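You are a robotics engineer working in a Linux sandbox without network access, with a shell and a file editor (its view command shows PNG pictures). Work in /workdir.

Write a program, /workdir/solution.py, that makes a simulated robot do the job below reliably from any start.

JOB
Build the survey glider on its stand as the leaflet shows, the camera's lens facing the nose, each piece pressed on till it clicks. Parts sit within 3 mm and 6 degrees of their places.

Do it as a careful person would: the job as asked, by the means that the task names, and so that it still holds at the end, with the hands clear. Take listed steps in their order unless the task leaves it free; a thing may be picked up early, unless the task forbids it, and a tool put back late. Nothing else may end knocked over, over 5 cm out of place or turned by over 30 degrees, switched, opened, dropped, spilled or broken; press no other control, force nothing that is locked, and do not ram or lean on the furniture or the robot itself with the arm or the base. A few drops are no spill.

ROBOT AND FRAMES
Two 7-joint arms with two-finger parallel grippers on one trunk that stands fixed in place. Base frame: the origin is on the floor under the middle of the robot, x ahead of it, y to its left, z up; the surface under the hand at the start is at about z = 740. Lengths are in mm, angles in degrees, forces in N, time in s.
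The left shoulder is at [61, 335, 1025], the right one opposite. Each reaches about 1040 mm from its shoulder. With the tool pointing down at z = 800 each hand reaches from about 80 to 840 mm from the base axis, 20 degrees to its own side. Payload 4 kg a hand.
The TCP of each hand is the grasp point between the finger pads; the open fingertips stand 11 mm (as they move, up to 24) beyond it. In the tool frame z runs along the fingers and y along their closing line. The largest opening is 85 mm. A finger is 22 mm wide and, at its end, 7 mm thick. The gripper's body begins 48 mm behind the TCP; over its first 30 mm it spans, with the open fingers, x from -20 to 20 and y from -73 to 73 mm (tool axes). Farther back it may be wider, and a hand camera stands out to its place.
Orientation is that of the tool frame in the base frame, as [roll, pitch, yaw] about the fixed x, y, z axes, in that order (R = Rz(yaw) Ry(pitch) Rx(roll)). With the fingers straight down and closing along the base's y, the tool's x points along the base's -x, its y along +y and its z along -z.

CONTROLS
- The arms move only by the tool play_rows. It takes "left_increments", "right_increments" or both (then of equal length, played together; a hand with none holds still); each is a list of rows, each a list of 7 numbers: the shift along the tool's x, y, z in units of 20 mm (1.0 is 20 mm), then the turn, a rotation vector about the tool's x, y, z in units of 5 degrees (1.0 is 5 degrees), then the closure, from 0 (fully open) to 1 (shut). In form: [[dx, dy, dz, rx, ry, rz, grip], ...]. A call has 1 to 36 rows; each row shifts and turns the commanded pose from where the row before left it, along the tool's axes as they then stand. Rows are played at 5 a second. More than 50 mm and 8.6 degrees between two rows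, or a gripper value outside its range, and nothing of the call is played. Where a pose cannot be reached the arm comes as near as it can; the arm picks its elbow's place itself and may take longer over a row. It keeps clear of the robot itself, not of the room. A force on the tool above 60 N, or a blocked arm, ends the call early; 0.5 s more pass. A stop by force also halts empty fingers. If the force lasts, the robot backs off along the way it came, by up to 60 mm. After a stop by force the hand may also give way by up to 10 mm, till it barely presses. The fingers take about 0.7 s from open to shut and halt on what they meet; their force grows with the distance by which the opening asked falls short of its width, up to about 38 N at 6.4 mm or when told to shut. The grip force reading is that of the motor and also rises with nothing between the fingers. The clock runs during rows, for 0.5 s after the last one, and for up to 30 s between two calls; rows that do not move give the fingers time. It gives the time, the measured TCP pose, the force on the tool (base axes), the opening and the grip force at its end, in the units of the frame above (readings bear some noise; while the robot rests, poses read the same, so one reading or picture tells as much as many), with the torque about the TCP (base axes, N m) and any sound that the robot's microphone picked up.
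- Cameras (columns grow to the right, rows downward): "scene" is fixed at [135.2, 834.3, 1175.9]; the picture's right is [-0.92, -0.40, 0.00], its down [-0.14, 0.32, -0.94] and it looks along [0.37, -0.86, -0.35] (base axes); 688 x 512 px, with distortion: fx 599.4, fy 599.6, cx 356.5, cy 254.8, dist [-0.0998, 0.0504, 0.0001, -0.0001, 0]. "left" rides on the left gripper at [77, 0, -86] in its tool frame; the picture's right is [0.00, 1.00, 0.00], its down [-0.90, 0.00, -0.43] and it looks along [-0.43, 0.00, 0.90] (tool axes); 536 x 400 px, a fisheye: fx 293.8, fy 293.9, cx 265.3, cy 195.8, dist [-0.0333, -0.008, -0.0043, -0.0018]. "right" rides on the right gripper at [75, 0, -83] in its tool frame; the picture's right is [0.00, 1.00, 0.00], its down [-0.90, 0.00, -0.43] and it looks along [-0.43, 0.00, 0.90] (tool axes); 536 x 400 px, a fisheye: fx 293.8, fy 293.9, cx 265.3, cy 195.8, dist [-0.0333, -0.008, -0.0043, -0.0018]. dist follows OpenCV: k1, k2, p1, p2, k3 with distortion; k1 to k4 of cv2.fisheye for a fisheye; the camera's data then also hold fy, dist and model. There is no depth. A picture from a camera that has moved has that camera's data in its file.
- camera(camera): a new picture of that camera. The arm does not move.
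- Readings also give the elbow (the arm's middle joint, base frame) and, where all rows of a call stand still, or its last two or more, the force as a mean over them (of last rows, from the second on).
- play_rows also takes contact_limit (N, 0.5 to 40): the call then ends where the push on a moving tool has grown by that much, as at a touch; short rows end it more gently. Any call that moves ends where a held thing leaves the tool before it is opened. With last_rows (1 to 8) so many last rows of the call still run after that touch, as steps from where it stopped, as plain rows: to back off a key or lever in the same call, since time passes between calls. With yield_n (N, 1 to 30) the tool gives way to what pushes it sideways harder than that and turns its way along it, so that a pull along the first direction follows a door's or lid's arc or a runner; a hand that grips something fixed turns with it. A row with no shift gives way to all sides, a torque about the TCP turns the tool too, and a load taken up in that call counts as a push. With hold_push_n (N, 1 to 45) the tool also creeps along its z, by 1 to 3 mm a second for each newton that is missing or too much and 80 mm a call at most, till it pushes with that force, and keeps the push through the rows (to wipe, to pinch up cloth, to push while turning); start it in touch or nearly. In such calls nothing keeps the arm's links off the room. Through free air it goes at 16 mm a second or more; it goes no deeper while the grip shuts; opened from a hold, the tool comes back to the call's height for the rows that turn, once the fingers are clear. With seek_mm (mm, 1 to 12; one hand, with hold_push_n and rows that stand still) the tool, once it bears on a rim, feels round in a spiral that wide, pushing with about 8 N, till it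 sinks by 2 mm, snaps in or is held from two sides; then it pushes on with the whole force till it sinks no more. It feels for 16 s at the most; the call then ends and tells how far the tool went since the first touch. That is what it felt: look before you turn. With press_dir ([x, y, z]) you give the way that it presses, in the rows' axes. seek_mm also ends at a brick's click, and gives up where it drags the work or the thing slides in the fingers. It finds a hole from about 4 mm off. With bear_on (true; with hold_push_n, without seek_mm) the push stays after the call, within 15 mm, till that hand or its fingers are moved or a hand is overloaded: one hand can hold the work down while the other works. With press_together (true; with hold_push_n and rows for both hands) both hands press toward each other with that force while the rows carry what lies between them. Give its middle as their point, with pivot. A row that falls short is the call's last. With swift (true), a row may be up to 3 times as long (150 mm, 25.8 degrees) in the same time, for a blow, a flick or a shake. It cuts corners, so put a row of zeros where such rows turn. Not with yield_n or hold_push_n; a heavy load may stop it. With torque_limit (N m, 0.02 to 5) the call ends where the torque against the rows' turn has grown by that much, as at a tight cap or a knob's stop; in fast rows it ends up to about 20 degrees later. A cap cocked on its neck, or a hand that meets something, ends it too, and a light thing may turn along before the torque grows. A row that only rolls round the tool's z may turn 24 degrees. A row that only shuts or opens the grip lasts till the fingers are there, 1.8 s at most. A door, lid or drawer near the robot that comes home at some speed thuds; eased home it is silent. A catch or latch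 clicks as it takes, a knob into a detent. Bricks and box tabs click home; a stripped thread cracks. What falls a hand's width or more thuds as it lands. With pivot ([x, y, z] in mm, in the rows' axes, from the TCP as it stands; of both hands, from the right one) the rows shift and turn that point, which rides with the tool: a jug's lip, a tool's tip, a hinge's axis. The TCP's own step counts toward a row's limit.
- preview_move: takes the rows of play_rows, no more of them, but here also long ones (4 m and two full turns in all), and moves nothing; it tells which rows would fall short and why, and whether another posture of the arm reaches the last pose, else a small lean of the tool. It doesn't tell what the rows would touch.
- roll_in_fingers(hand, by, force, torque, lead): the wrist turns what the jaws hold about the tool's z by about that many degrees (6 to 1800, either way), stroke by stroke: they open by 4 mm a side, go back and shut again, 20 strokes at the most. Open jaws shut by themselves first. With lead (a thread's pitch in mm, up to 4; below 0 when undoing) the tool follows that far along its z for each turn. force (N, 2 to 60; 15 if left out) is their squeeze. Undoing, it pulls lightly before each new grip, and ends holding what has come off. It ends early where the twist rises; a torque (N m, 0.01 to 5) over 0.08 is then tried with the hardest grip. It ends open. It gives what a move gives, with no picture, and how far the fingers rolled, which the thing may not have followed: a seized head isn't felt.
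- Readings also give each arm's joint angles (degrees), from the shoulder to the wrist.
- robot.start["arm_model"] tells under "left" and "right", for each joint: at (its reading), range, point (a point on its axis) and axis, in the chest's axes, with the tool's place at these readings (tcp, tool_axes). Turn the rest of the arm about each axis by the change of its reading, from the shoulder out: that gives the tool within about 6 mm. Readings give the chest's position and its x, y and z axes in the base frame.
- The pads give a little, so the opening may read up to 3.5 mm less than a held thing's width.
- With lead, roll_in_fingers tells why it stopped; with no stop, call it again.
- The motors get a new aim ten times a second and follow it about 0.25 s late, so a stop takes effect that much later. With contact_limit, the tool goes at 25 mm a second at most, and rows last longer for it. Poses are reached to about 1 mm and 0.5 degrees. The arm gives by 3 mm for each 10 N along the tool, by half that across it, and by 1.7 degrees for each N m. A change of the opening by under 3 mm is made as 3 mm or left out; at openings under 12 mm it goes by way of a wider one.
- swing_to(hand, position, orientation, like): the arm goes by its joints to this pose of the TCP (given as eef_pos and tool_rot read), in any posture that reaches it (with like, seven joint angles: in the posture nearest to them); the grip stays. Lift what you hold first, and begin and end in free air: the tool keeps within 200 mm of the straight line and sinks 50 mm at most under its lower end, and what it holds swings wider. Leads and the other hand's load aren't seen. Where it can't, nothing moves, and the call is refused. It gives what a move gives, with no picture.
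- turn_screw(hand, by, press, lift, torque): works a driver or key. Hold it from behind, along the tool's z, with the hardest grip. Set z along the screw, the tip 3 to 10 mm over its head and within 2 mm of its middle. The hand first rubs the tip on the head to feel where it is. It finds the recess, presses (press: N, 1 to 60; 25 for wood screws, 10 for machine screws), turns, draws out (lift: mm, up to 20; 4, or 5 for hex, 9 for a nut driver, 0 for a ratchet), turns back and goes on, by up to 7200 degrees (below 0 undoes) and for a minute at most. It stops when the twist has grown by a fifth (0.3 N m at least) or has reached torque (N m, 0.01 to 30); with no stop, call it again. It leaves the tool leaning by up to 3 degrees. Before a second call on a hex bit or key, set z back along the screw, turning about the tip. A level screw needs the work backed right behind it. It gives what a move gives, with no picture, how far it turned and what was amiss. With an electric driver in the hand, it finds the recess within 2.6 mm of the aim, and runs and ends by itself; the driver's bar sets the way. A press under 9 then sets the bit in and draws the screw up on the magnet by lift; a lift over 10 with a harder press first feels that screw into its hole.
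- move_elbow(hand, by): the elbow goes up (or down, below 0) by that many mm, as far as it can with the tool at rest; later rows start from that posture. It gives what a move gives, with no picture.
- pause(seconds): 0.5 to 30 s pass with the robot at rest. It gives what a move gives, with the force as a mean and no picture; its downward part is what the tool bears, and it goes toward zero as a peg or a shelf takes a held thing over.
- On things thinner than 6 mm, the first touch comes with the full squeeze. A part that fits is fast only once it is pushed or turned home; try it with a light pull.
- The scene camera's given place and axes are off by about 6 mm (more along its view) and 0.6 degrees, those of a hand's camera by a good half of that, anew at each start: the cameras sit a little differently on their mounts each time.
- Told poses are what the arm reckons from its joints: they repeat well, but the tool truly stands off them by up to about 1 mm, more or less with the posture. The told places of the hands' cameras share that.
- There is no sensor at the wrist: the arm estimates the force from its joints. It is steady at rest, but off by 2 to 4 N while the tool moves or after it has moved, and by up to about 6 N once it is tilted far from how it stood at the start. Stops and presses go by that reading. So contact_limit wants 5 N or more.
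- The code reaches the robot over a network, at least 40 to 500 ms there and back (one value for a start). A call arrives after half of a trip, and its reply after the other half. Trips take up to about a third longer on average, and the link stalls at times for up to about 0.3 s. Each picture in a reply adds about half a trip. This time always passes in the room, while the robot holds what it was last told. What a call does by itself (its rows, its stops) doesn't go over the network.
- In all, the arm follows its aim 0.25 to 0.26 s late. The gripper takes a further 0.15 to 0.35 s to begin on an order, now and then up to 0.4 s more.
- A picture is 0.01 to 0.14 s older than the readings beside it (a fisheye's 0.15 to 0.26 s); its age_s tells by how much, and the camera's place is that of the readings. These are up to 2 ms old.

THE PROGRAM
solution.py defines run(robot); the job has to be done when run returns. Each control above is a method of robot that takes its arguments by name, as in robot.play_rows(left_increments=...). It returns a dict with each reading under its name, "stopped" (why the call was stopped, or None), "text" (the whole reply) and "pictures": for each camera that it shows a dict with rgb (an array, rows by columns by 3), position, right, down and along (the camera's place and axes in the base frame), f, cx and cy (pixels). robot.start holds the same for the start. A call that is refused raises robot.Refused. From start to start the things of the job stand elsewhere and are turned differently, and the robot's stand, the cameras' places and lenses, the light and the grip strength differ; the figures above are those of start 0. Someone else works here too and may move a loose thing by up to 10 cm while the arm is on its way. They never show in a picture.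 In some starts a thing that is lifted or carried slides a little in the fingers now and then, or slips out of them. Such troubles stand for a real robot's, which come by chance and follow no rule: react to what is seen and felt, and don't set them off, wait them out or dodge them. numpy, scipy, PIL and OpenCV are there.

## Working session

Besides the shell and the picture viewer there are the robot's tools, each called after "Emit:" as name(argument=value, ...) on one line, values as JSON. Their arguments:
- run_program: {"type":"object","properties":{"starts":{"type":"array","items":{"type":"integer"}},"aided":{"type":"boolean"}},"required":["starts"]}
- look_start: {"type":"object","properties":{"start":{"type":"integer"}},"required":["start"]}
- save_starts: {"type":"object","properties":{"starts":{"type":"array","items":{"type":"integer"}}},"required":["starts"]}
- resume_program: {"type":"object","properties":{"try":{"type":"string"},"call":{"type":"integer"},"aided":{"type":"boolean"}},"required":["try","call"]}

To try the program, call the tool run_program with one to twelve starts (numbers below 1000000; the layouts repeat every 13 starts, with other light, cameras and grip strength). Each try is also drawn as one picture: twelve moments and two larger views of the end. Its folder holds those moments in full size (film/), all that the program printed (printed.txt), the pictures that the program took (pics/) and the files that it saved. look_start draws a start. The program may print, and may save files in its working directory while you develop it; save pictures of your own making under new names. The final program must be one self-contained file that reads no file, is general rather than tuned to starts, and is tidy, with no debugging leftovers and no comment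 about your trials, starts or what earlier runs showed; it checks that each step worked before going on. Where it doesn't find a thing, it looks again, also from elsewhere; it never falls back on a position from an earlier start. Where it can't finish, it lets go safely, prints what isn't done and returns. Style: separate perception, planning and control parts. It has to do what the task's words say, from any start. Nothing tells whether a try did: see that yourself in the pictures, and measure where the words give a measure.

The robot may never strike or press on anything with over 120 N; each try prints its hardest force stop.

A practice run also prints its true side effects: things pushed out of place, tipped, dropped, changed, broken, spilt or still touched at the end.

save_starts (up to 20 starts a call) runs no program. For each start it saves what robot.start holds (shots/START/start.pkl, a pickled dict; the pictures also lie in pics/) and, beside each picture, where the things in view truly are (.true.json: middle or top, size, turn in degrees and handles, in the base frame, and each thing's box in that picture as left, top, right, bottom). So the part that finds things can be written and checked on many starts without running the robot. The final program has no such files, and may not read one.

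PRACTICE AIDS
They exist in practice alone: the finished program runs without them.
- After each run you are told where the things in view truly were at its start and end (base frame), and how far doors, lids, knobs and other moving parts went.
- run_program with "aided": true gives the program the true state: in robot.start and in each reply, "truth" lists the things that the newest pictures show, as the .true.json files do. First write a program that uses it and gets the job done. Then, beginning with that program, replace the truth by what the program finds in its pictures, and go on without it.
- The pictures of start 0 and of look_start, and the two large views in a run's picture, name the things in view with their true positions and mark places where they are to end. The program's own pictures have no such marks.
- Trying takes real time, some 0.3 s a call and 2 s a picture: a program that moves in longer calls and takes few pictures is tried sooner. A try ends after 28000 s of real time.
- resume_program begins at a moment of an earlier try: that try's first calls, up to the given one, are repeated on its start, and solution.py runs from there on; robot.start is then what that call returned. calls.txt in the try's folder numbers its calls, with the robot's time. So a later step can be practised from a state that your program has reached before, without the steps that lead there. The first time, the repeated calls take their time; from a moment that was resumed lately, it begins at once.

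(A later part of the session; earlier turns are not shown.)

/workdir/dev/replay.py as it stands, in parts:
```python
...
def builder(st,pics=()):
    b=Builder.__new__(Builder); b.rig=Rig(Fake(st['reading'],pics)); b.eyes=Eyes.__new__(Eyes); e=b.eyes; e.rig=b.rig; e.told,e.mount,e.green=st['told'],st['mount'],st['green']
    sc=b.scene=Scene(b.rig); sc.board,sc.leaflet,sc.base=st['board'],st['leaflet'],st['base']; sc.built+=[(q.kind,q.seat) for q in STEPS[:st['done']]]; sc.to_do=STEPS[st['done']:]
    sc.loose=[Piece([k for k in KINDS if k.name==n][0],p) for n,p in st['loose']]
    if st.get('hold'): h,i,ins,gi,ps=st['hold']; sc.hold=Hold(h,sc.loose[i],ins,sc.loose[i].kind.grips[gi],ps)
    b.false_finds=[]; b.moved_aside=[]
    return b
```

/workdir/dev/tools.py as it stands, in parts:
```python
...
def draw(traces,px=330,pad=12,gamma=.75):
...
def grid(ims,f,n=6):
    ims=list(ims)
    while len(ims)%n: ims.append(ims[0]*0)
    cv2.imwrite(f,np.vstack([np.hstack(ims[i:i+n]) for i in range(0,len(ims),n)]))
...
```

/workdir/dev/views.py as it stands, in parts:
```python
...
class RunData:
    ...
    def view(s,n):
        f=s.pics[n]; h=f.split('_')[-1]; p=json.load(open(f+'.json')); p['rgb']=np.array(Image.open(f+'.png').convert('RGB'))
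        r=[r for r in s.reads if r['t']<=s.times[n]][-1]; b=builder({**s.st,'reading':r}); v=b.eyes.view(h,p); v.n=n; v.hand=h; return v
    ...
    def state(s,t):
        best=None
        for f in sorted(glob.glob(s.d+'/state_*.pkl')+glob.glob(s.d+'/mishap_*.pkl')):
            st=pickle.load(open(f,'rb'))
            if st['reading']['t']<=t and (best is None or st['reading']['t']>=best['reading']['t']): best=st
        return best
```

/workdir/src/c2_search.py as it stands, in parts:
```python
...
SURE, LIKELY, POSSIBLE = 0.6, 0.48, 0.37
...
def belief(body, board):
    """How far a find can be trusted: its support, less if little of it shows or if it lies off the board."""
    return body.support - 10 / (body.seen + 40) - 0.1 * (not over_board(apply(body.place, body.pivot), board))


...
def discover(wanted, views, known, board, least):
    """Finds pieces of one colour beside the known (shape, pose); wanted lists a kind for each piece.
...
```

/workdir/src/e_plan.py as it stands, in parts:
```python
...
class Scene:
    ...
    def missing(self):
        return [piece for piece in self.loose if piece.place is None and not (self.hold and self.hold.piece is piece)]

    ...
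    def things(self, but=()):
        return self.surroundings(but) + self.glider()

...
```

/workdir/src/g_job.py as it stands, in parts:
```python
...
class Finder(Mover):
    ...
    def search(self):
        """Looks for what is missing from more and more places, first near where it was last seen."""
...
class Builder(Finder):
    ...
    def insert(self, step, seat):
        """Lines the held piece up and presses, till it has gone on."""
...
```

```bash
cd /workdir; head -22 runs/024_start44/log.txt | cut -c1-150; grep -n -i -A6 " search" runs/024*/log.txt runs/029*/log.txt | cut -c1-170 | head -70; cat dev/replay.py | head -30
```

```text
   8.4    swing right True
  13.0    swing left True
  43.4   found green-tipped wing [555.6, 283.6, 749.3] [-0.03  0.    1.  ]
  43.4   found red-tipped wing [549.2, -170.4, 749.7] [-0.02 -0.    1.  ]
  43.4   found tailplane [425.2, -340.7, 749.4] [-0.02 -0.01  1.  ]
  43.4   found beam [446.6, 64.1, 749.5] [ 0.   -0.01  1.  ]
  43.4   found fin [429.4, 358.2, 749.1] [0.02 1.   0.09]
  43.4   found wing clamp [447.5, 108.8, 749.7] [0.07 0.03 1.  ]
  43.4   found camera pod [456.8, 171.3, 748.9] [0. 0. 1.]
  43.4   found canopy [412.6, 256.1, 760.4] [ 0.03  1.   -0.05]
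  43.4   found long pin [440.4, -251.8, 756.3] [ 0.    1.   -0.03]
  43.4   found long pin [336.4, -362.3, 748.6] [0.04 0.05 1.  ]
  43.4   found long pin [377.3, -449.5, 757.4] [ 0.    1.   -0.05]
  43.4   found long pin [376.5, -450.7, 756.8] [ 0.    1.   -0.04]
  43.4   found short pin [378.0, -241.7, 755.4] [0.   1.   0.02]
  43.4   found short pin [315.0, -403.7, 755.3] [0.   1.   0.02]
  43.4 == beam on the stand cpu 97 mem 1384
  43.4    state 0 call 22
  43.4  take left beam [446.6, 64.1, 749.5] (5, 0, 4)Y lean0 c1.8 open35 
  77.7   track#1 beam 0.89/0.89 d[-0.1, 1.5, -2.2] a2 | green-tipped wing 0.96/0.96 d[-0.3, 0.6, -1.2] a2 | wing clamp 0.90/0.90 d[0.1, 1.6, -2.8] a2
  81.8   track#3 beam 0.88/0.88 d[-0.1, 0.1, -0.5] a1 | green-tipped wing 0.94/0.94 d[-0.2, 0.5, -1.9] a1 | wing clamp 0.94/0.97 d[-0.9, 0.9, -1.9] a1
  87.8   closed left 18.4 for 18.6
runs/024_start44/log.txt:85: 378.3  search ['long pin']
runs/024_start44/log.txt-86- 384.3   found long pin [261.0, -265.5, 746.7] [0.   1.   0.02]
runs/024_start44/log.txt-87- 384.3  take right long pin [374.6, -454.2, 756.1] (0, -4.5, 5)X lean0 c2.8 open28 
runs/024_start44/log.txt-88- 391.1   track#46 long pin 0.92/0.92 d[-1.1, 0.1, -1.6] a2 | tailplane 0.89/0.89 d[0.5, 2.9, -2.7] a2
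runs/024_start44/log.txt-89- 394.8   track#48 long pin 0.92/0.92 d[0.1, -0.0, -0.1] a1 | tailplane 0.88/0.87 d[-0.1, 0.2, -0.4] a1
runs/024_start44/log.txt-90- 400.6   closed right 11.6 for 11.8
runs/024_start44/log.txt-91- 402.6   held#49 r [0.7] n1 [-0.7, 0.5, 0.5] [-0.3, 0.2, 0.5] 
--
runs/024_start45/log.txt:19:  37.2  search ['wing clamp']
runs/024_start45/log.txt-20-  80.2   not found wing clamp  
runs/024_start45/log.txt-21-  88.0   not found wing clamp  
runs/024_start45/log.txt-22-  91.3   not found wing clamp  
runs/024_start45/log.txt-23-  98.8   not found wing clamp  
runs/024_start45/log.txt-24-  98.8   not found wing clamp  
runs/024_start45/log.txt-25- 107.5   not found wing clamp  
--
runs/029_start48/log.txt:37: 146.1  search ['long pin']
runs/029_start48/log.txt-38- 159.2   found long pin [395.4, 37.2, 758.3] [ 0.    1.   -0.05]
runs/029_start48/log.txt-39- 159.2  take right long pin [377.7, -380.5, 758.4] (0, -4.5, 5)X lean0 c2.7 open28 
runs/029_start48/log.txt-40- 165.1   track#14 long pin 0.92/0.92 d[0.1, -0.9, -4.0] a2 | short pin 0.92/0.92 d[1.2, -0.4, -2.5] a2 | short pin 0.68/0.68 d[-3.0, 0.0, 1.1]
runs/029_start48/log.txt-41- 168.4   track#16 long pin 0.86/0.86 d[0.0, 0.3, 0.3] a2 | short pin 0.86/0.79 d[0.8, -0.7, -1.4] a2 | short pin 0.57/0.54 d[-4.6, -0.9, 0.6] 
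runs/029_start48/log.txt-42- 174.4   closed right 11.7 for 11.8
runs/029_start48/log.txt-43- 176.2   held#17 r [0.91] n1 [0.5, -0.1, 1.1] [0.0, 1.6, 0.2] 
--
runs/029_start48/log.txt:55: 224.3  search ['long pin']
runs/029_start48/log.txt-56- 232.0   found long pin [443.1, -27.4, 762.4] [-0.    1.   -0.07]
runs/029_start48/log.txt-57- 232.0  take left long pin [443.1, -27.4, 762.4] (0, -4.5, 1)X lean-20 c7.0 open28 
runs/029_start48/log.txt-58- 242.1    move left [409.4, -72.2, 859.6] off [2.1 0.2] dj 8 [42.0, 61.0, -38.0, 57.0, 40.0, 96.0, 13.0]  []
runs/029_start48/log.txt-59- 242.1   track#22 long pin 0.97/0.97 d[-0.5, -0.3, 1.3] a179 | tailplane 0.00/1.00 d[0.0, 0.0, 0.0] a0
runs/029_start48/log.txt-60- 245.7   track#24 long pin 0.93/0.91 d[0.0, 0.0, -0.6] a0 | tailplane 0.00/1.00 d[0.0, 0.0, 0.0] a0
runs/029_start48/log.txt-61- 251.2   closed left 12.0 for 11.8
--
runs/029_start48/log.txt:169: 767.0  search ['short pin']
runs/029_start48/log.txt-170- 773.5   not found short pin  
runs/029_start48/log.txt-171- 778.6   not found short pin  
runs/029_start48/log.txt-172- 785.9   not found short pin  
runs/029_start48/log.txt-173- 825.0   not found short pin  
runs/029_start48/log.txt-174- 858.6   not found short pin  
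runs/029_start48/log.txt-175- 892.0   not found short pin  
--
runs/029_start50/log.txt:60: 206.2  search ['long pin']
runs/029_start50/log.txt-61- 217.8   found long pin [362.9, -158.5, 758.0] [-0.    1.   -0.04]
runs/029_start50/log.txt-62- 217.8  take right long pin [362.9, -158.5, 758.0] (0, -4.5, 5)X lean0 c3.3 open28 
runs/029_start50/log.txt-63- 227.6   track#28 long pin 0.78/0.78 d[-1.2, -0.5, -0.5] a4 | short pin 0.88/0.88 d[-0.1, 0.2, -1.7] a2
runs/029_start50/log.txt-64- 230.7   track#30 long pin 0.72/0.71 d[-0.4, 0.2, -0.8] a0 | short pin 0.85/0.83 d[0.0, -0.4, -1.4] a3
runs/029_start50/log.txt-65- 235.5   closed right 11.6 for 11.8
runs/029_start50/log.txt-66- 237.3   held#31 r [0.84] n1 [1.1, 0.1, 0.2] [-0.0, 0.2, -1.0] 
--
runs/029_start52/log.txt:134: 463.4  search ['short pin']
runs/029_start52/log.txt-135- 468.5   found short pin [446.7, -22.2, 755.5] [-0.    1.    0.01]
runs/029_start52/log.txt-136- 468.5  take right short pin [446.7, -22.2, 755.5] (0, -4.5, 5)X lean-20 c3.7 open28 
runs/029_start52/log.txt-137- 474.5   track#91 short pin 0.81/0.81 d[-2.2, -0.5, -1.9] a3
runs/029_start52/log.txt-138- 476.7   track#93 short pin 0.75/0.74 d[1.1, -0.5, 0.1] a4
runs/029_start52/log.txt-139- 481.1   closed right 12.0 for 11.8
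runs/029_start52/log.txt-140- 482.9   held#94 r [0.54] n11 [-0.8, -0.0, 0.4] [0.1, 2.1, 1.5] 
"""helpers to replay sights offline"""
from tools import *
S=load('a_geometry','b_models','c_vision','c2_search','c3_measure','d_arms','e_plan','f_control','g_job'); from sol import *
import glob
def run_dir(p): return sorted(glob.glob(f'/workdir/runs/{p}*'))[-1]
def records(f):
    f=open(f,'rb')
    while True:
        try: yield pickle.load(f)
        except EOFError: return
class Fake:
    def __init__(s,reading,pics): s.start=reading; s.pics=list(pics)
    def camera(s,camera):
        p=s.pics.pop(0)[camera]; return {'pictures':{camera:{**p,'rgb':cv2.imdecode(p['rgb'],1) if p['rgb'].ndim<3 else p['rgb']}}}
def builder(st,pics=()):
    b=Builder.__new__(Builder); b.rig=Rig(Fake(st['reading'],pics)); b.eyes=Eyes.__new__(Eyes); e=b.eyes; e.rig=b.rig; e.told,e.mount,e.green=st['told'],st['mount'],st['green']
    sc=b.scene=Scene(b.rig); sc.board,sc.leaflet,sc.base=st['board'],st['leaflet'],st['base']; sc.built+=[(q.kind,q.seat) for q in STEPS[:st['done']]]; sc.to_do=STEPS[st['done']:]
    sc.loose=[Piece([k for k in KINDS if k.name==n][0],p) for n,p in st['loose']]
    if st.get('hold'): h,i,ins,gi,ps=st['hold']; sc.hold=Hold(h,sc.loose[i],ins,sc.loose[i].kind.grips[gi],ps)
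    b.false_finds=[]; b.moved_aside=[]
    return b
```

```bash
cd /workdir; cat > dev/find2.py <<'EOF'
"""find2.py RUN...: repeat each search offline, beside what the run found"""
from views import *
import re
for run in sys.argv[1:]:
    R=RunData(run); L=open(R.d+'/log.txt').read().split('\n'); n=0
    for i,l in enumerate(L):
        m=re.search(r'([\d.]+)  search (\[.*\])',l)
        if not m: continue
        t0=float(m.group(1)); names=eval(m.group(2)); out=[]; t1=t0
        for l2 in L[i+1:]:
            if ' take ' in l2 or 'search' in l2 or '==' in l2 or not l2.strip(): break
            if 'found' in l2: t1=float(l2.split()[0]); out.append(l2.split('found')[1].strip()[:50] if 'not' not in l2 else '-')
        n+=1
        if n>2 or not names: continue
        st=R.state(t0+.05); b=builder(st); sc=b.scene
        if sc.hold: sc.hold.piece.place=None
        sc.hold=None
        ns=[k for k in sorted(R.pics) if t0<R.times.get(k,1e9)<=t1+.05]; V=[R.view(k) for k in ns]
        print(run,t0,names,[p.kind.name for p in sc.missing()],len(V),'run:',out,flush=True)
        kinds=[p.kind for p in sc.missing() if p.kind.name==names[0]]
        if not kinds: continue
        for j in range(2,min(len(V),5)+1):
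            t=time.time(); r=discover(kinds,V[:j],sc.things(),sc.board,SURE if j<5 else LIKELY)
            print('    ',j,[(k.name,round(belief(q,sc.board),2),q.place[:3,3].round(1).tolist()) for k,q in r],f'{time.time()-t:.0f}s',flush=True)
            if r: break
EOF
(timeout 570 python3 dev/find2.py 029_start48 029_start50 029_start52 024_start44 020_start28 020_start31 020_start33 > /tmp/f1.txt 2>&1 &); timeout 570 python3 dev/find2.py 021_start23 021_start27 021_start38 022_start3 022_start7 023_start0 023_start3 ; sleep 20; cat /tmp/f1.txt
```

```text
021_start23 244.4 ['long pin'] ['long pin'] 1 run: ['long pin [370.8, -142.7, 750.9] [-0.02 -0.    1.  ']
021_start23 688.3 ['red-tipped wing'] ['red-tipped wing'] 1 run: ['red-tipped wing [411.5, -128.0, 753.1] [0.03 0.11 ']
021_start27 171.6 ['long pin'] ['long pin'] 17 run: ['-', '-', '-', '-', '-', '-', '-', '-', '-', '-', '-', '-', '-', '-', '-', '-', '-']
     2 [] 0s
     3 [] 0s
     4 [] 0s
     5 [] 0s
021_start27 400.1 ['long pin'] ['long pin'] 19 run: ['-', '-', '-', '-', '-', '-', '-', '-', '-', '-', '-', '-', '-', '-', '-', '-', '-']
     2 [] 0s
     3 [] 0s
     4 [] 0s
     5 [] 0s
021_start38 487.7 ['short pin'] ['short pin'] 1 run: ['short pin [387.2, -139.2, 753.0] [0.03 1.   0.02]']
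022_start3 86.7 ['beam'] ['beam'] 1 run: ['beam [458.8, 67.3, 745.6] [0.01 0.04 1.  ]']
022_start3 299.9 ['long pin'] ['long pin'] 8 run: ['-', '-', '-', '-', '-', '-', '-', 'long pin [438.9, -39.0, 808.0] [-0.03  0.04 -1.  ]']
     2 [] 0s
     3 [] 1s
     4 [('long pin', 0.61, [457.2, -10.2, 855.9])] 3s
022_start7 92.7 ['beam'] ['beam'] 1 run: ['beam [415.3, -92.7, 773.8] [-0.05  0.07 -1.  ]']
022_start7 343.3 ['long pin'] ['long pin'] 1 run: ['long pin [411.4, -205.1, 750.3] [ 0.03  1.   -0.03']
023_start0 83.7 ['beam'] ['beam'] 3 run: ['-', '-', 'beam [485.5, 40.7, 790.7] [0.23 0.17 0.96]']
     2 [] 3s
     3 [] 5s
023_start0 276.0 ['long pin'] ['long pin'] 3 run: ['-', '-', 'long pin [488.9, 40.8, 813.2] [-0.17  0.16  0.97]']
     2 [] 0s
     3 [] 1s
023_start3 95.6 ['beam'] [] 1 run: ['beam [457.7, 24.9, 755.5] [ 0.   -0.04  1.  ]']
023_start3 140.5 ['beam'] ['beam'] 1 run: ['beam [427.1, -33.7, 756.6] [ 0.   -0.01  1.  ]']
029_start48 146.1 ['long pin'] ['long pin'] 1 run: ['long pin [395.4, 37.2, 758.3] [ 0.    1.   -0.05]']
029_start48 224.3 ['long pin'] ['long pin'] 1 run: ['long pin [443.1, -27.4, 762.4] [-0.    1.   -0.07]']
029_start50 206.2 ['long pin'] ['long pin'] 1 run: ['long pin [362.9, -158.5, 758.0] [-0.    1.   -0.04']
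029_start52 463.4 ['short pin'] ['short pin'] 1 run: ['short pin [446.7, -22.2, 755.5] [-0.    1.    0.01']
024_start44 378.3 ['long pin'] ['long pin'] 1 run: ['long pin [261.0, -265.5, 746.7] [0.   1.   0.02]']
020_start28 237.4 ['long pin'] ['long pin'] 1 run: ['long pin [585.3, -77.9, 759.2] [0. 1. 0.]']
020_start28 328.4 ['long pin'] ['long pin'] 16 run: ['-', '-', '-', '-', '-', '-', '-', '-', '-', '-', '-', '-', '-', '-', '-', '-', '-']
     2 [] 0s
     3 [] 0s
     4 [] 0s
     5 [] 0s
020_start31 442.1 ['short pin'] ['short pin'] 1 run: ['short pin [316.4, -403.5, 754.4] [0.   1.   0.02]']
020_start31 707.1 ['red-tipped wing'] ['red-tipped wing'] 1 run: ['red-tipped wing [537.6, -233.4, 753.7] [ 0.01 -0.0']
020_start33 1045.7 ['fin'] ['fin'] 1 run: ['fin [432.4, -227.5, 757.7] [-0.04  0.99 -0.14]']
```

```bash
cd /workdir; sed -i 's/<=t1+.05\]/<=t1+1.0]/' dev/find2.py; sed -n 80,110p runs/022_start3/log.txt | cut -c1-190; (timeout 570 python3 dev/find2.py 029_start48 029_start50 029_start52 024_start44 020_start28 020_start31 020_start33 > /tmp/f1.txt 2>&1 &); timeout 570 python3 dev/find2.py 021_start23 021_start38 022_start7 023_start0 023_start3 | cut -c1-200; sleep 10; cut -c1-200 /tmp/f1.txt; ls runs/022_start3/*.pkl
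```

```text
 280.3   held#43 lr [0.59, 0.79] n11 [0.6, 0.7, 0.3] [0.9, -1.9, -0.4] 
 280.3  seat left [436.6, -10.1, 798.6]
 286.2   DROP long pin in hole 4 [-0.6, 6.9, 41.2]
 290.3   EXC seat Slip('dropped on purpose')
 297.3    swing left True
 299.9  search ['long pin']
 311.1    move left [409.2, -49.6, 1008.4] off [2.8 0.2] dj 9 [22.0, 38.0, -50.0, 72.0, 28.0, 82.0, 22.0]  []
 311.1   not found long pin  
 318.2   not found long pin  
 324.7   not found long pin  
 330.6   not found long pin  
 336.0   not found long pin  
 340.8   not found long pin  
 345.0   not found long pin  
 351.3   found long pin [438.9, -39.0, 808.0] [-0.03  0.04 -1.  ]
 351.3  take right long pin [321.5, -121.4, 756.2] (0, -4.5, 34)X lean0 c8.1 open28 
 355.1   track#44 long pin 0.94/0.94 d[0.9, 1.5, -0.7] a4 | short pin 0.86/0.86 d[0.2, -1.1, -0.3] a2
 357.3   track#46 long pin 0.92/0.91 d[0.2, 0.7, 1.1] a3 | short pin 0.65/1.00 d[-0.4, -0.7, -2.6] a7
 362.1   closed right 11.6 for 11.8
 363.9   held#47 r [0.85] n1 [-0.9, 0.1, 0.4] [0.0, -0.8, 0.1] 
 363.9  put_down
 370.5    move right [353.7, -84.7, 774.3] off [1.  0.4] dj 11 [7.0, 47.0, -50.0, 118.0, 59.0, 42.0, 85.0] stopped in row 6 (right hand): the force on the tool changed by as much as was aske
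 373.8  take right long pin [389.0, -84.6, 756.5] (0, -4.5, 5)X lean0 c2.5 open28 
 378.1   track#48 long pin 0.86/0.86 d[0.2, -1.1, -2.0] a1 | long pin 0.01/0.01 d[0.9, -2.9, -10.0] a0 | short pin 0.89/0.89 d[0.7, -1.9, -1.3] a1
 382.2   track#50 long pin 0.89/0.94 d[-0.8, 0.3, 1.7] a2 | long pin 0.01/1.00 d[0.9, -2.9, -10.0] a0 | short pin 0.83/0.80 d[0.9, -0.7, -1.6] a2
 387.1   closed right 11.6 for 11.8
 388.9   held#51 r [0.89] n1 [-0.1, 0.2, -0.1] [-0.1, 0.8, -0.5] 
 388.9  hand_over [469.3, -205.3, 833.3] (0, 0, 24)Y lean0 c0.4
 393.9    elbow {'hand': 'right', 'by': 49.00785892523527} [-31.3, 39.8, -39.1, 110.7, -9.9, 36.5, 97.3] 
 400.2    elbow {'hand': 'left', 'by': 46.8497043680195} [-15.1, 50.3, -47.9, 109.6, -61.5, 25.2, 41.3] 
 404.0   held#53 lr [0.8, 0.84] n1 [-0.2, -0.1, 0.1] [0.1, -0.2, 0.3]  flip-59
021_start23 244.4 ['long pin'] ['long pin'] 2 run: ['long pin [370.8, -142.7, 750.9] [-0.02 -0.    1.  ']
     2 [('long pin', 0.81, [370.8, -142.7, 750.9])] 0s
021_start23 688.3 ['red-tipped wing'] ['red-tipped wing'] 2 run: ['red-tipped wing [411.5, -128.0, 753.1] [0.03 0.11 ']
     2 [('red-tipped wing', 0.84, [411.5, -128.0, 753.1])] 1s
021_start38 487.7 ['short pin'] ['short pin'] 2 run: ['short pin [387.2, -139.2, 753.0] [0.03 1.   0.02]']
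     2 [('short pin', 0.89, [387.2, -139.2, 753.0])] 0s
022_start7 92.7 ['beam'] ['beam'] 2 run: ['beam [415.3, -92.7, 773.8] [-0.05  0.07 -1.  ]']
     2 [('beam', 0.77, [415.6, -92.7, 773.7])] 2s
022_start7 343.3 ['long pin'] ['long pin'] 2 run: ['long pin [411.4, -205.1, 750.3] [ 0.03  1.   -0.03']
     2 [('long pin', 0.73, [411.4, -205.1, 750.3])] 0s
023_start0 83.7 ['beam'] ['beam'] 4 run: ['-', '-', 'beam [485.5, 40.7, 790.7] [0.23 0.17 0.96]']
     2 [] 3s
     3 [] 4s
     4 [('beam', 0.8, [485.5, 40.7, 790.7])] 10s
023_start0 276.0 ['long pin'] ['long pin'] 4 run: ['-', '-', 'long pin [488.9, 40.8, 813.2] [-0.17  0.16  0.97]']
     2 [] 0s
     3 [] 1s
     4 [('long pin', 0.74, [488.9, 40.8, 813.2])] 2s
023_start3 95.6 ['beam'] [] 2 run: ['beam [457.7, 24.9, 755.5] [ 0.   -0.04  1.  ]']
023_start3 140.5 ['beam'] ['beam'] 2 run: ['beam [427.1, -33.7, 756.6] [ 0.   -0.01  1.  ]']
     2 [('beam', 0.72, [427.1, -33.7, 756.6])] 2s
029_start48 146.1 ['long pin'] ['long pin'] 2 run: ['long pin [395.4, 37.2, 758.3] [ 0.    1.   -0.05]']
     2 [('long pin', 0.75, [395.4, 37.2, 758.3])] 0s
029_start48 224.3 ['long pin'] ['long pin'] 2 run: ['long pin [443.1, -27.4, 762.4] [-0.    1.   -0.07]']
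     2 [('long pin', 0.76, [443.1, -27.4, 762.4])] 0s
029_start50 206.2 ['long pin'] ['long pin'] 2 run: ['long pin [362.9, -158.5, 758.0] [-0.    1.   -0.04']
     2 [('long pin', 0.91, [362.9, -158.5, 758.0])] 0s
029_start52 463.4 ['short pin'] ['short pin'] 2 run: ['short pin [446.7, -22.2, 755.5] [-0.    1.    0.01']
     2 [('short pin', 0.7, [446.7, -22.2, 755.3])] 0s
024_start44 378.3 ['long pin'] ['long pin'] 2 run: ['long pin [261.0, -265.5, 746.7] [0.   1.   0.02]']
     2 [('long pin', 0.78, [261.0, -265.5, 743.8])] 0s
020_start28 237.4 ['long pin'] ['long pin'] 2 run: ['long pin [585.3, -77.9, 759.2] [0. 1. 0.]']
     2 [] 1s
020_start28 328.4 ['long pin'] ['long pin'] 16 run: ['-', '-', '-', '-', '-', '-', '-', '-', '-', '-', '-', '-', '-', '-', '-', '-', '-']
     2 [] 0s
     3 [] 0s
     4 [] 0s
     5 [] 0s
020_start31 442.1 ['short pin'] ['short pin'] 2 run: ['short pin [316.4, -403.5, 754.4] [0.   1.   0.02]']
     2 [] 1s
020_start31 707.1 ['red-tipped wing'] ['red-tipped wing'] 2 run: ['red-tipped wing [537.6, -233.4, 753.7] [ 0.01 -0.0']
     2 [('red-tipped wing', 0.85, [537.6, -233.4, 753.7])] 1s
020_start33 1045.7 ['fin'] ['fin'] 2 run: ['fin [432.4, -227.5, 757.7] [-0.04  0.99 -0.14]']
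     2 [('fin', 0.67, [432.4, -227.5, 757.7])] 1s
runs/022_start3/calls.pkl
runs/022_start3/mishap_1.pkl
runs/022_start3/mishap_10.pkl
runs/022_start3/mishap_2.pkl
runs/022_start3/mishap_3.pkl
runs/022_start3/mishap_4.pkl
runs/022_start3/mishap_5.pkl
runs/022_start3/mishap_6.pkl
runs/022_start3/mishap_7.pkl
runs/022_start3/mishap_8.pkl
runs/022_start3/mishap_9.pkl
runs/022_start3/mishap_d0.pkl
runs/022_start3/mishap_d2.pkl
runs/022_start3/sights.pkl
runs/022_start3/state_00.pkl
runs/022_start3/state_01.pkl
runs/022_start3/state_02.pkl
```

```bash
cd /workdir; cat > /tmp/t.py <<'EOF'
import sys; sys.path.insert(0,'/workdir/dev')
from views import *
ims=[]
for run,t0,t1,n in (('022_start3',299.9,352,4),('020_start31',442.1,460,2)):
    R=RunData(run); st=R.state(t0+.05); b=builder(st); sc=b.scene
    if sc.hold: sc.hold.piece.place=None
    sc.hold=None
    ns=[k for k in sorted(R.pics) if t0<R.times.get(k,1e9)<=t1]; V=[R.view(k) for k in ns][:n]
    r=discover([p.kind for p in sc.missing()],V,sc.things(),sc.board,POSSIBLE)
    print([(k.name,round(belief(q,sc.board),2),q.place[:3,3].round(1).tolist(),q.place[2,:3].round(2)) for k,q in r])
    for k,q in r: ims+=[draw([t],300,30) for t in q.traces]
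grid(ims,'/workdir/v/a.png',4)
EOF
python3 /tmp/t.py
```

```text
[('long pin', 0.61, [457.2, -10.2, 855.9], array([-0.03, -0.01, -1.  ]))]
[('short pin', 0.57, [316.4, -403.5, 754.4], array([-0.  ,  1.  ,  0.02]))]
```

View /workdir/v/a.png

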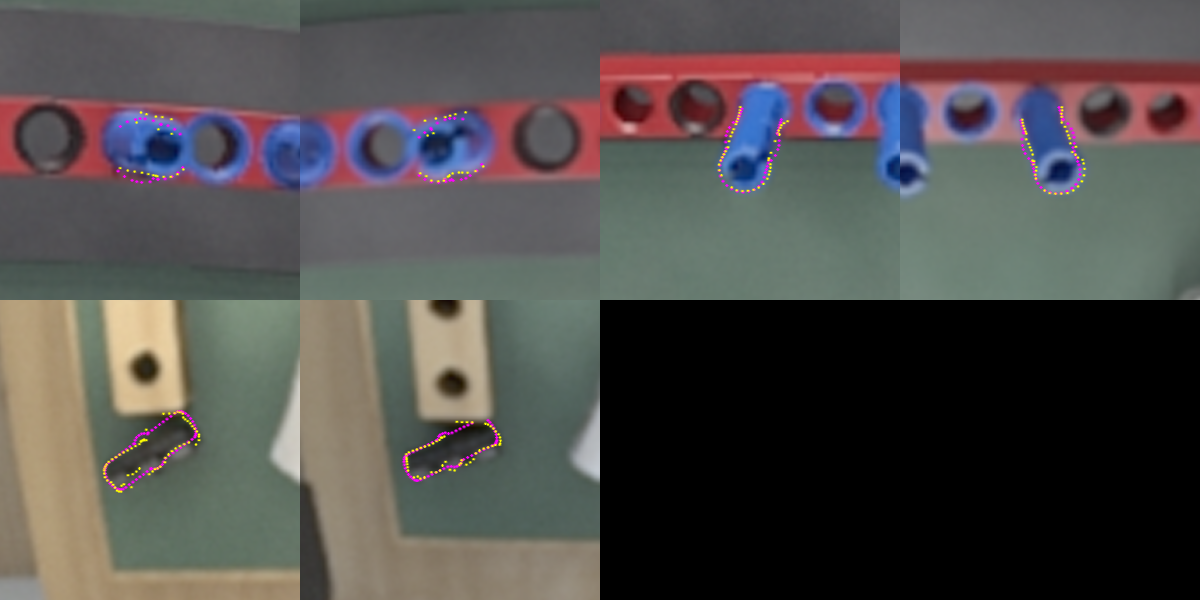

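```bash
cd /workdir; cat src/a_geometry.py src/b_models.py
```

```text
"""Builds the survey glider on its stand.

Every piece is found in the hand cameras by fitting a model of its outline, picked up, passed to the
other hand if it lies on its side, lined up over its seat under both cameras and pressed on till it
clicks. Lengths are in mm, angles in degrees, forces in N; a pose is a 4 x 4 matrix.
"""
import contextlib
import copy
import functools
import heapq
import itertools
import re
from dataclasses import dataclass, field, replace

import cv2
import numpy as np
from scipy.linalg import block_diag
from scipy.ndimage import gaussian_filter, map_coordinates
from scipy.spatial import ConvexHull
from scipy.spatial.transform import Rotation

# ======================================================================================================
# Geometry
# ======================================================================================================

X, Y, Z = np.eye(3)
NEXT, LAST = np.array([1, 2, 0]), np.array([2, 0, 1])


def unit(v):
    v = np.asarray(v, float)
    return v / np.maximum(np.sqrt((v * v).sum(-1, keepdims=True)), 1e-12)


def cross(a, b):
    """Like np.cross, but much faster on small arrays."""
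    a, b = np.asarray(a, float), np.asarray(b, float)
    return a.take(NEXT, -1) * b.take(LAST, -1) - a.take(LAST, -1) * b.take(NEXT, -1)


def pose(rotation=np.eye(3), at=(0, 0, 0)):
    matrix = np.eye(4)
    matrix[:3, :3], matrix[:3, 3] = rotation, at
    return matrix


def shift(v):
    return pose(at=v)


def turn(vector, about=(0, 0, 0)):
    """The turn by a rotation vector (degrees) about a point."""
    rotation = Rotation.from_rotvec(np.radians(vector)).as_matrix()
    return pose(rotation, np.asarray(about, float) - rotation @ about)


def turn_between(a, b):
    """The rotation vector (degrees, base axes) that takes the axes of pose a to those of pose b."""
    return np.degrees(Rotation.from_matrix(b[:3, :3] @ a[:3, :3].T).as_rotvec())


def frame(y, z, at=(0, 0, 0)):
    """The pose with this z axis, and with its y axis as near to y as can be."""
    z = unit(z)
    x = unit(cross(y, z))
    return pose(np.column_stack([x, cross(z, x), z]), at)


def inverse(matrix):
    return pose(matrix[:3, :3].T, -matrix[:3, :3].T @ matrix[:3, 3])


def apply(matrix, points):
    return np.asarray(points, float) @ matrix[:3, :3].T + matrix[:3, 3]


def angle(a, b):
    return float(np.degrees(np.arccos(np.clip(unit(a) @ unit(b), -1, 1))))


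def apart(a, b, point=(0, 0, 0)):
    """How far two poses of a thing differ: the distance at one of its points, and the angle."""
    return float(np.linalg.norm(apply(a, point) - apply(b, point))), float(np.linalg.norm(turn_between(a, b)))


def offset(a, b, point=(0, 0, 0)):
    """The shift of a point and the turn that lead from one pose of a thing to another."""
    return np.r_[apply(b, point) - apply(a, point), turn_between(a, b)]


def ramp(value, low, high):
    return np.clip((value - low) / (high - low), 0, 1)


class Solid:
    """A convex piece of one colour, with its face planes and with points sampled along its edges."""

    def __init__(self, colour, corners, spacing=2.0):
        self.colour, self.corners = colour, np.asarray(corners, float)
        hull = ConvexHull(self.corners)
        self.planes = np.unique(hull.equations.round(6), axis=0)
        self.centre = (self.corners.min(0) + self.corners.max(0)) / 2
        self.radius = np.linalg.norm(self.corners - self.centre, axis=1).max()
        face, slot = np.nonzero(hull.neighbors > np.arange(len(hull.neighbors))[:, None])
        sides = np.stack([hull.equations[face, :3], hull.equations[hull.neighbors[face, slot], :3]], 1)
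        ends = np.stack([hull.simplices[face, (slot + 1) % 3], hull.simplices[face, (slot + 2) % 3]], 1)
        bent = (sides[:, 0] * sides[:, 1]).sum(1) < 0.99999
        sides, ends = sides[bent], ends[bent]
        lengths = np.linalg.norm(self.corners[ends[:, 1]] - self.corners[ends[:, 0]], axis=1)
        counts = np.maximum(1, np.round(lengths / spacing)).astype(int)
        edge = np.repeat(np.arange(len(ends)), counts)
        self.ends, self.sides = ends[edge], sides[edge]
        self.share = np.concatenate([(np.arange(n) + 0.5) / n for n in counts])[:, None]
        span = self.corners[self.ends[:, 1]] - self.corners[self.ends[:, 0]]
        self.points = self.corners[self.ends[:, 0]] + self.share * span
        self.steps = span / counts[edge, None]
        self.skin = np.vstack([self.corners, self.points])

    def distance(self, points):
        """Signed distance of points; too small rather than too large beside an edge."""
        return (points @ self.planes[:, :3].T + self.planes[:, 3]).max(-1)

    def entry(self, eye, rays):
        """How far each unit ray from the eye goes till it enters; infinite where it misses."""
        result = np.full(len(rays), np.inf)
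        offset = self.centre - eye
        near = np.nonzero(offset @ offset - (rays @ offset) ** 2 < self.radius ** 2)[0]
        if len(near):
            slope = rays[near] @ self.planes[:, :3].T
            depth = -(self.planes[:, :3] @ eye + self.planes[:, 3]) / np.where(slope == 0, 1e-12, slope)
            enter = np.where(slope < 0, depth, -np.inf).max(1)
            leave = np.where(slope >= 0, depth, np.inf).min(1)
            result[near] = np.where((enter < leave) & (enter > 0), enter, np.inf)
        return result


class Shape:
    """A rigid thing made of convex solids. The first solid has the thing's main colour."""

    def __init__(self, solids):
        self.solids = solids
        self.corners = np.vstack([solid.corners for solid in solids])
        self.centre = (self.corners.min(0) + self.corners.max(0)) / 2
        self.radius = np.linalg.norm(self.corners - self.centre, axis=1).max()
        self.centres = np.array([solid.centre for solid in solids])
        self.radii = np.array([solid.radius for solid in solids])


def gap(shape, place, others, limit=15.0):
    """The clearance, up to limit, between a placed shape and a list of (shape, pose); below 0 in overlap."""
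    best = limit
    for other, other_place in others:
        there = inverse(other_place) @ place
        centres = apply(there, shape.centres)
        loose = np.linalg.norm(centres[:, None] - other.centres, axis=2) - shape.radii[:, None] - other.radii
        back = inverse(there)
        for i, j in zip(*np.nonzero(loose < best)):
            a, b = shape.solids[i], other.solids[j]
            if b.distance(centres[i]) - a.radius > best or a.distance(apply(back, b.centre)) - b.radius > best:
                continue
            for solid, points in ((b, apply(there, a.skin)), (a, apply(back, b.skin))):
                points = points[((points - solid.centre) ** 2).sum(1) < (solid.radius + max(best, 0)) ** 2]
                if len(points):
                    best = min(best, solid.distance(points).min())
    return float(best)


def first_hit(eye, rays, things):
    """How far each unit ray from the eye goes till it meets one of some (shape, pose); infinite where it misses."""
    return np.min([np.full(len(rays), np.inf)] + [solid.entry(apply(inverse(place), eye), rays @ place[:3, :3])
                                                  for shape, place in things for solid in shape.solids], 0)


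def circle(radius, centre=(0, 0), sides=24):
    around = np.linspace(0, 2 * np.pi, sides, endpoint=False)
    return np.column_stack([np.cos(around), np.sin(around)]) * radius + centre


def rounded(half_x, half_y, radius, sides=16):
    """The outline of a rectangle with round corners."""
    return np.vstack([circle(radius, (sx * (half_x - radius), sy * (half_y - radius)), sides)
                      for sx in (-1, 1) for sy in (-1, 1)])


def stack(*layers):
    """The corners of (outline, height) layers."""
    return np.vstack([np.column_stack([outline, np.full(len(outline), z)]) for outline, z in layers])


def prism(outline, bottom, top):
    return stack((outline, bottom), (outline, top))


def box(xs, ys, zs):
    return np.array(list(itertools.product(xs, ys, zs)), float)


def lathe(profile, centre=(0, 0), sides=24):
    """The corners of a round thing with a profile of (radius, height)."""
    return stack(*[(circle(radius, centre, sides), z) for radius, z in profile])


# ======================================================================================================
# Models: the gripper, the workplace and the kit
# ======================================================================================================

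TABLE_TOP, BOARD_TOP = 740.0, 748.6
FULL_OPENING = 85.0


def fingertip(opening):
    """How far the fingertips stand beyond the TCP."""
    return np.sqrt(57.49 ** 2 - (opening / 2 - 5.6) ** 2) - 33.2


def plate(outline, half_thickness):
    """The corners of an outline in y and z, given a thickness along x."""
    return prism(np.array(outline, float), -half_thickness, half_thickness)[:, [2, 0, 1]]


def gripper(opening):
    """A hand with its camera and wrist, in the tool frame."""
    return gripper_at(round(min(max(opening, 0), FULL_OPENING)))


@functools.lru_cache(None)
def gripper_at(opening):
    h, tip = opening / 2, fingertip(opening)
    knee = (55 + 7 * np.sqrt(opening / FULL_OPENING), -70 - 24 * opening / FULL_OPENING)
    finger = [plate([(h, tip), (h + 7, tip), (h + 7, tip - 37.5), (h, tip - 37.5)], 11),
              plate([(h + 7, tip - 2), (h + 10, tip - 3), (h + 15, tip - 37), (h + 7, tip - 37)], 8),
              plate([(h + 1, tip - 38), (h + 16, tip - 37), (h + 30, tip - 52), (h + 1, tip - 52)], 14),
              plate(np.vstack([circle(6.5, (h + 7, tip - 45), 8), circle(7, (13, -84), 8)]), 19.5),
              plate(np.vstack([circle(7, (h + 26, tip - 57), 8), circle(7, knee, 8), [(24, -96)]]), 14)]
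    body = [stack((rounded(28, 32, 5, 4), -72), (circle(38, sides=12), -92), (circle(40, sides=12), -140)),
            prism(circle(48, sides=12), -350, -135),
            box((-54, -30), (-22, 22), (-120, -80)),
            box((30, 84), (-47, 47), (-165, -133))]
    camera = [box((30, 68), (-8, 8), (-122, -98)),
              apply(shift((82, 0, -97)) @ turn((0, -25.5, 0)), box((-16, 16), (-16, 16), (-16, 8)))]
    pieces = finger + [corners * [1, -1, 1] for corners in finger] + body + camera
    return Shape([Solid("dark", corners, 3 if i < 10 else 12) for i, corners in enumerate(pieces)])


def fingers(opening):
    """What a hand's own camera sees of it."""
    return Shape(gripper(opening).solids[:11])


PADS = Shape([Solid("dark", box((-10, 10), (side * 42.5, side * 49.6), (-26.6, 10.9))) for side in (-1, 1)])


def hub(bottom=0.0, top=19.2):
    """A piece with round ends that goes over two pins."""
    return prism(np.vstack([circle(9.3, (10, 0)), circle(9.3, (-10, 0))]), bottom, top)


def aerofoil(y, front, back, top):
    section = [(0, 2.4), (0, 0.55 * top + 0.5), (0.15, top), (0.4, top), (1, 3.4), (1, 2.4), (0.35, 0)]
    return [(front + share * (back - front), y, z) for share, z in section]


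def pin(colour, length):
    shaft = lathe([(5.6, 0.2), (5.9, 0.6), (5.9, length - 0.6), (5.6, length - 0.2)])
    return [Solid(colour, shaft), Solid(colour, lathe([(5.9, 17.4), (7.3, 19), (7.3, 20.6), (5.9, 22.2)]))]


def wing(side, tip_colour, lug):
    tip = [(x, y, z) for y in (186.1, 190.3) for x, z in ((12, 0), (-25.3, 0), (-10.1, 26.6), (-28.3, 26.6))]
    pieces = [("white", aerofoil(25.7, 27, -27.8, 9) + aerofoil(186.1, 12, -25.3, 7.4)),
              ("white", box((-19, 19), (10, 25.7), (0, 19.2))), ("white", hub(*lug)),
              ("white", box((-14, 14), (5, 11), lug)), (tip_colour, tip)]
    return [Solid(colour, np.multiply(corners, [1, side, 1])) for colour, corners in pieces]


def beam():
    nose = [(x, y * side) for x, y in ((110, 9.3), (120, 6.8), (126, 4.4), (129.6, 0.8)) for side in (-1, 1)]
    rings = [Solid("blue", prism(circle(8.9, (x, 0)), 18, 19.1)) for x in (40, 20, -60, -80)]
    holes = [Solid("hole", prism(circle(6.8, (x, 0), 12), z, z + 0.4), 4)
             for x in (-40, -20, 0, 60, 80) for z in (0, 18.7)]
    return [Solid("red", prism(np.vstack([circle(9.3, (-100, 0)), nose]), 0, 19)), *rings, *holes]


def stand():
    posts = [Solid("grey", prism(circle(8.7, (x, 0)), 9, 49.8)) for x in (-100, 100)]
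    pegs = [Solid(None, lathe([(6, 49.8), (6, 66), (4.5, 67.6)], (x, 0))) for x in (-100, 100)]
    return [Solid("grey", prism(rounded(121.6, 37.2, 8.6), 0.4, 9.2), 3), *posts, *pegs]


def tailplane():
    blade = np.array(aerofoil(8, 17.4, -19.1, 7) + aerofoil(72.3, -2, -24.3, 7))
    return [Solid("white", hub()), Solid("white", blade), Solid("white", blade * [1, -1, 1])]


def fin():
    blade = [(x, y, z) for y in (-2.7, 2.7) for x, z in ((18.6, 19.2), (-18.7, 19.2), (-10.2, 69.7), (-29.9, 69.7))]
    return [Solid("red", hub(0, 20)), Solid("red", blade)]


def canopy():
    layers = ((1, 0), (1, 10), (0.97, 17.8), (0.85, 23), (0.62, 26.7), (0.28, 28.7))
    return [Solid("teal", stack(*[(circle(size, sides=32) * [19.6, 11.6], z) for size, z in layers]))]


def pod():
    body = stack((rounded(14, 12.9, 2), 0.4), (rounded(14, 12.9, 2), 28), (rounded(12.9, 11.8, 2), 29.1))
    return [Solid("yellow", body), Solid("dark", plate(circle(7.6, (0, 18.2)), 3.75) + [17.75, 0, 0]),
            Solid("dark", prism(circle(6.5), 0.35, 1))]


BOARD = Shape([Solid("board", box((-145.3, 145.3), (-385.5, 385.5), (-0.1, 0)), 8)])
GROUND = Shape([Solid(None, box((-150, 150), (-390, 390), (-60, 0)), 10),
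                Solid(None, box((-400, 900), (-900, 900), (-60, TABLE_TOP - BOARD_TOP)), 500)])
BOARD_EDGE = Shape([Solid(None, box((-151, 151), (-391, 391), (-60, -1.5)), 10)])
RACK = Shape([Solid("wood", box((-125.8, -99), (-315.8, -115.2), (0, 12.4)), 3)])
BOARD_WITH_RACK = Shape(BOARD.solids + RACK.solids)
LEAFLET = Shape([Solid(colour, [(x, y, z) for y in (-210, 210) for x, z in section], spacing)
                 for colour, section, spacing in (("white", [(0, 8), (2, 8), (148, 265), (150, 265)], 8),
                                                  (None, [(3, 0), (150, 262), (195, 0)], 40))])


SHIFTING, PASSING, PRESSING = range(3)


@dataclass(eq=False)
class Grip:
    """A way to hold a piece, in the piece's frame: the closing line, the way the fingers point and the spot
    between their tips. use is the most that the grip is good for."""
    use: int
    closing: np.ndarray
    pointing: np.ndarray
    tips: tuple
    width: float
    cost: float = 0.0


@dataclass(eq=False)
class Grasp:
    """A grip made definite: tool is the TCP's pose in the piece's frame. Twins of one grasp share their family."""
    grip: Grip
    tool: np.ndarray
    cost: float
    family: tuple


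@dataclass(eq=False)
class Kind:
    """A kind of piece. Its x axis points to the glider's nose, z up, and the origin is under its hole or holes.

    ups are the ways up it can lie, the usual one first; twins are the turns that leave it the same, and mix_ups
    those that leave it looking nearly so.
    """
    name: str
    shape: Shape
    ups: list
    grips: list
    twins: list = field(default_factory=lambda: [np.eye(4)])
    count: int = 1
    mix_ups: list = ()

    @property
    def colour(self):
        return self.shape.solids[0].colour

    def core(self):
        """Some points just inside the parts that have its main colour."""
        points = np.vstack([solid.skin + 2 * unit(solid.centre - solid.skin) for solid in self.shape.solids
                            if solid.colour == self.colour])
        return np.random.default_rng(0).choice(points, 90)

    def grasps(self):
        """Each grip on each twin, with the camera on either side, straight and leaning about the closing line.

        Those that lean far are only good for getting a piece out from under something.
        """
        leaning = [(grip, lean) for grip in self.grips for lean in (0, 10, -10, 20, -20)]
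        leaning += [(replace(grip, use=SHIFTING, cost=grip.cost + 1), lean) for grip in self.grips
                    for lean in (32, -32, 44, -44)]
        found = {}
        for (grip, lean), half, twin in itertools.product(leaning, (0, 180), self.twins):
            tips = frame(grip.closing, grip.pointing, grip.tips) @ shift(-Z * 11 * abs(np.sin(np.radians(lean))))
            tool = twin @ tips @ turn(Z * half) @ turn(Y * lean) @ shift(-Z * fingertip(grip.width))
            grasp = Grasp(grip, tool, grip.cost + abs(lean) / 30, (grip, lean, half))
            found.setdefault(tuple(tool.round(2).ravel()), grasp)
        return list(found.values())

    def way_up(self, direction):
        """Of the ways up that it can lie, the one nearest to a direction in its own frame."""
        ups = [twin[:3, :3] @ unit(up) for up in self.ups for twin in self.twins]
        return min(ups, key=lambda up: angle(up, direction))

    def resting(self, up):
        """The pose that puts the piece this way up on z = 0, with its middle over the origin."""
        up = unit(up)
        place = turn(unit(cross(up, Z) + 1e-9 * X) * angle(up, Z))
        middle = apply(place, self.shape.centre)
        return shift((-middle[0], -middle[1], -apply(place, self.shape.corners)[:, 2].min())) @ place


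def spins(count, flip_about=None):
    """Equal turns about z; with flip_about, also those after a turn end over end about that height."""
    turns = [turn(Z * 360 * i / count) for i in range(count)]
    return turns if flip_about is None else turns + [t @ turn(Y * 180, Z * flip_about) for t in turns]


def turns_about(point, *vectors):
    return [turn(vector, point) for vector in vectors]


def from_sides(use, closing, x, depth, z, width, cost=0.0):
    """The grips from the left and from the right whose tips reach that far beyond the piece's middle plane."""
    return [Grip(use, closing, side * Y, (x, side * depth, z), width, cost) for side in (-1, 1)]


def beam_grips():
    grips = [Grip(PRESSING, Y, -Z, (x, 0, 4), 18.6, cost) for x, cost in ((5, 0), (-15, 0.3), (25, 0.3))]
    for x in (-45, 60):
        grips += [Grip(PASSING, Y, -Z, (x, 0, 4), 18.6), Grip(PASSING, Y, Z, (x, 0, 15), 18.6),
                  *from_sides(PASSING, Z, x, 5.5, 9.5, 19)]
    return grips


def wing_grips(side, tips):
    return [Grip(PRESSING, X, -Z, (0, side * 5, tips), 38.6), Grip(PRESSING, X, -Z, (0, side * 10, tips), 38.6, 0.4),
            Grip(SHIFTING, X, -Z, (-2.5, side * 75, 0), 50, 2), Grip(PASSING, X, Z, (-2.5, side * 75, 12), 50),
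            Grip(SHIFTING, X, -Z, (-4.5, side * 130, 0), 44, 3), Grip(PASSING, X, Z, (-4.5, side * 130, 12), 44, 2)]


def pin_grips(length):
    return [Grip(PRESSING, Y, -Z, (0, 0, 24), 11.8), Grip(PRESSING, Y, -Z, (4, 0, 24), 11.8, 0.3),
            Grip(PASSING, X, -Y, (0, -4.5, 5), 11.8), Grip(PASSING, X, -Y, (0, -4.5, 1), 11.8, 0.3),
            Grip(PASSING, Y, Z, (0, 0, 16.5), 11.8),
            *[Grip(SHIFTING, X, -Y, (0, -4.5, z), 11.8) for z in (34, length - 5)],
            *[Grip(SHIFTING, Z, -Y, (x, -4, length / 2), length, 0.3 + abs(x) / 8) for x in (0, 8, -8)]]


STAND = Kind("stand", Shape(stand()), [Z], [], spins(2))
FOOT, FOOT_TOP = Shape(STAND.shape.solids[:1]), Shape([Solid(None, prism(rounded(118, 33.5, 8), 9, 9.2), 6)])
BEAM = Kind("beam", Shape(beam()), [Z, Y, -Y, -Z], beam_grips(), mix_ups=turns_about(
    (10, 0, 9.5), 90 * X, 180 * X, 270 * X, 180 * Y, 180 * Z, 180 * unit(Y + Z), 180 * unit(Y - Z)))
GREEN_WING = Kind("green-tipped wing", Shape(wing(-1, "green", (0, 9.8))), [Z, (0, -0.04, -1)], wing_grips(-1, 4))
RED_WING = Kind("red-tipped wing", Shape(wing(1, "red", (9.8, 19.6))), [Z, (0, 0.04, -1)], wing_grips(1, 11.5))
TAILPLANE = Kind("tailplane", Shape(tailplane()), [Z, (0, 0.24, -1), (0, -0.24, -1)],
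                 [Grip(PRESSING, Y, -Z, (0, 0, 9.5), 18.6), Grip(PRESSING, X, -Z, (0, 0, 4), 38.6, 1.2),
                  Grip(PASSING, X, Z, (0, 0, 14), 38.6)], mix_ups=turns_about((0, 0, 9.6), 180 * X, 180 * Y, 180 * Z))
FIN = Kind("fin", Shape(fin()), [(0, 1, -0.125), (0, -1, -0.125), Z],
           [Grip(PRESSING, Y, -Z, (0, 0, 5), 18.6), Grip(PRESSING, Y, -Z, (-3, 0, 21.5), 5.4, 0.3),
            *from_sides(PASSING, X, 0, 6.5, 7, 38.6), *from_sides(SHIFTING, Z, -12, 3, 34.8, 69.7, 0.5)],
           mix_ups=[turn(180 * Z)])
CLAMP = Kind("wing clamp", Shape([Solid("orange", hub())]), [Z, Y],
             [Grip(PRESSING, Y, -Z, (0, 0, 4), 18.6), Grip(PRESSING, X, -Z, (0, 0, 4), 38.6, 1.2),
              Grip(PASSING, X, -Y, (0, -6, 6), 38.6), Grip(SHIFTING, Z, -Y, (0, -6, 9.6), 19.2)], spins(2, 9.6))
POD = Kind("camera pod", Shape(pod()), [Z, Y, -Y, X, -Z],
           [Grip(PRESSING, Y, -Z, (0, 0, 5), 25.8), Grip(PRESSING, Y, -Z, (0, 0, 15), 25.8, 0.6),
            Grip(SHIFTING, X, -Z, (3.75, 0, 8), 35.5), Grip(PASSING, X, Z, (3.75, 0, 24), 35.5),
            Grip(PASSING, Y, Z, (0, 0, 10), 25.8, 0.5), Grip(PASSING, Y, -X, (-9, 0, -1), 25.8),
            Grip(SHIFTING, Z, -X, (-9, 0, 14.7), 28.7), *from_sides(PASSING, X, 3.75, 7, 12, 35.5),
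            *from_sides(SHIFTING, Z, 0, 8, 14.7, 28.7)],
           mix_ups=turns_about((0, 0, 14.7), 90 * X, 180 * X, 270 * X, 90 * Z, 180 * Z, 270 * Z))
CANOPY = Kind("canopy", Shape(canopy()), [(0, 1, -0.05), Z, -Z],
              [Grip(PRESSING, Y, -Z, (0, 0, 3), 23.2), Grip(PRESSING, Y, -Z, (0, 0, 7), 23.2, 0.3),
               Grip(PASSING, X, -Y, (0, -7, 7), 39.2), Grip(SHIFTING, Z, -Y, (0, -7, 14.3), 28.7, 0.5),
               Grip(PASSING, X, Z, (0, 0, 17), 39.2)], spins(2))
LONG_PIN = Kind("long pin", Shape(pin("blue", 59.6)), [(0, 1, -0.038), Z, -Z], pin_grips(59.6), spins(4), 4,
                [turn(180 * Y, 29.8 * Z)])
SHORT_PIN = Kind("short pin", Shape(pin("dark", 39.6)), [Y, Z], pin_grips(39.6), spins(4, 19.8), 2)
KINDS = [STAND, GREEN_WING, RED_WING, TAILPLANE, BEAM, FIN, CLAMP, POD, CANOPY, LONG_PIN, SHORT_PIN]


@dataclass(eq=False)
class Step:
    """A line of the leaflet: a piece, its seat in the beam's frame and how far it slides on to get there.

    aside is how far to the left it is held on the way, to keep it off the edge of its neighbour.
    """
    name: str
    kind: Kind
    seat: tuple
    stroke: float
    aside: float = 0.0


def hole(number, height=0.0):
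    return 100.0 - 20 * number, 0.0, height


POST_HEIGHT = 50.3
STEPS = [Step("beam on the stand", BEAM, hole(5), 17.6),
         *[Step(f"long pin in hole {n}", LONG_PIN, hole(n), 20) for n in (3, 4, 8, 9)],
         *[Step(f"short pin in hole {n}", SHORT_PIN, hole(n), 20) for n in (1, 6)],
         Step("green-tipped wing", GREEN_WING, hole(3.5, 20), 40),
         Step("red-tipped wing", RED_WING, hole(3.5, 20), 30, 0.6),
         Step("wing clamp", CLAMP, hole(3.5, 40), 20),
         Step("tailplane", TAILPLANE, hole(8.5, 20), 40),
         Step("fin", FIN, hole(8.5, 40), 20),
         Step("canopy", CANOPY, hole(1, 20), 20),
         Step("camera pod", POD, hole(6, 20), 20)]
```

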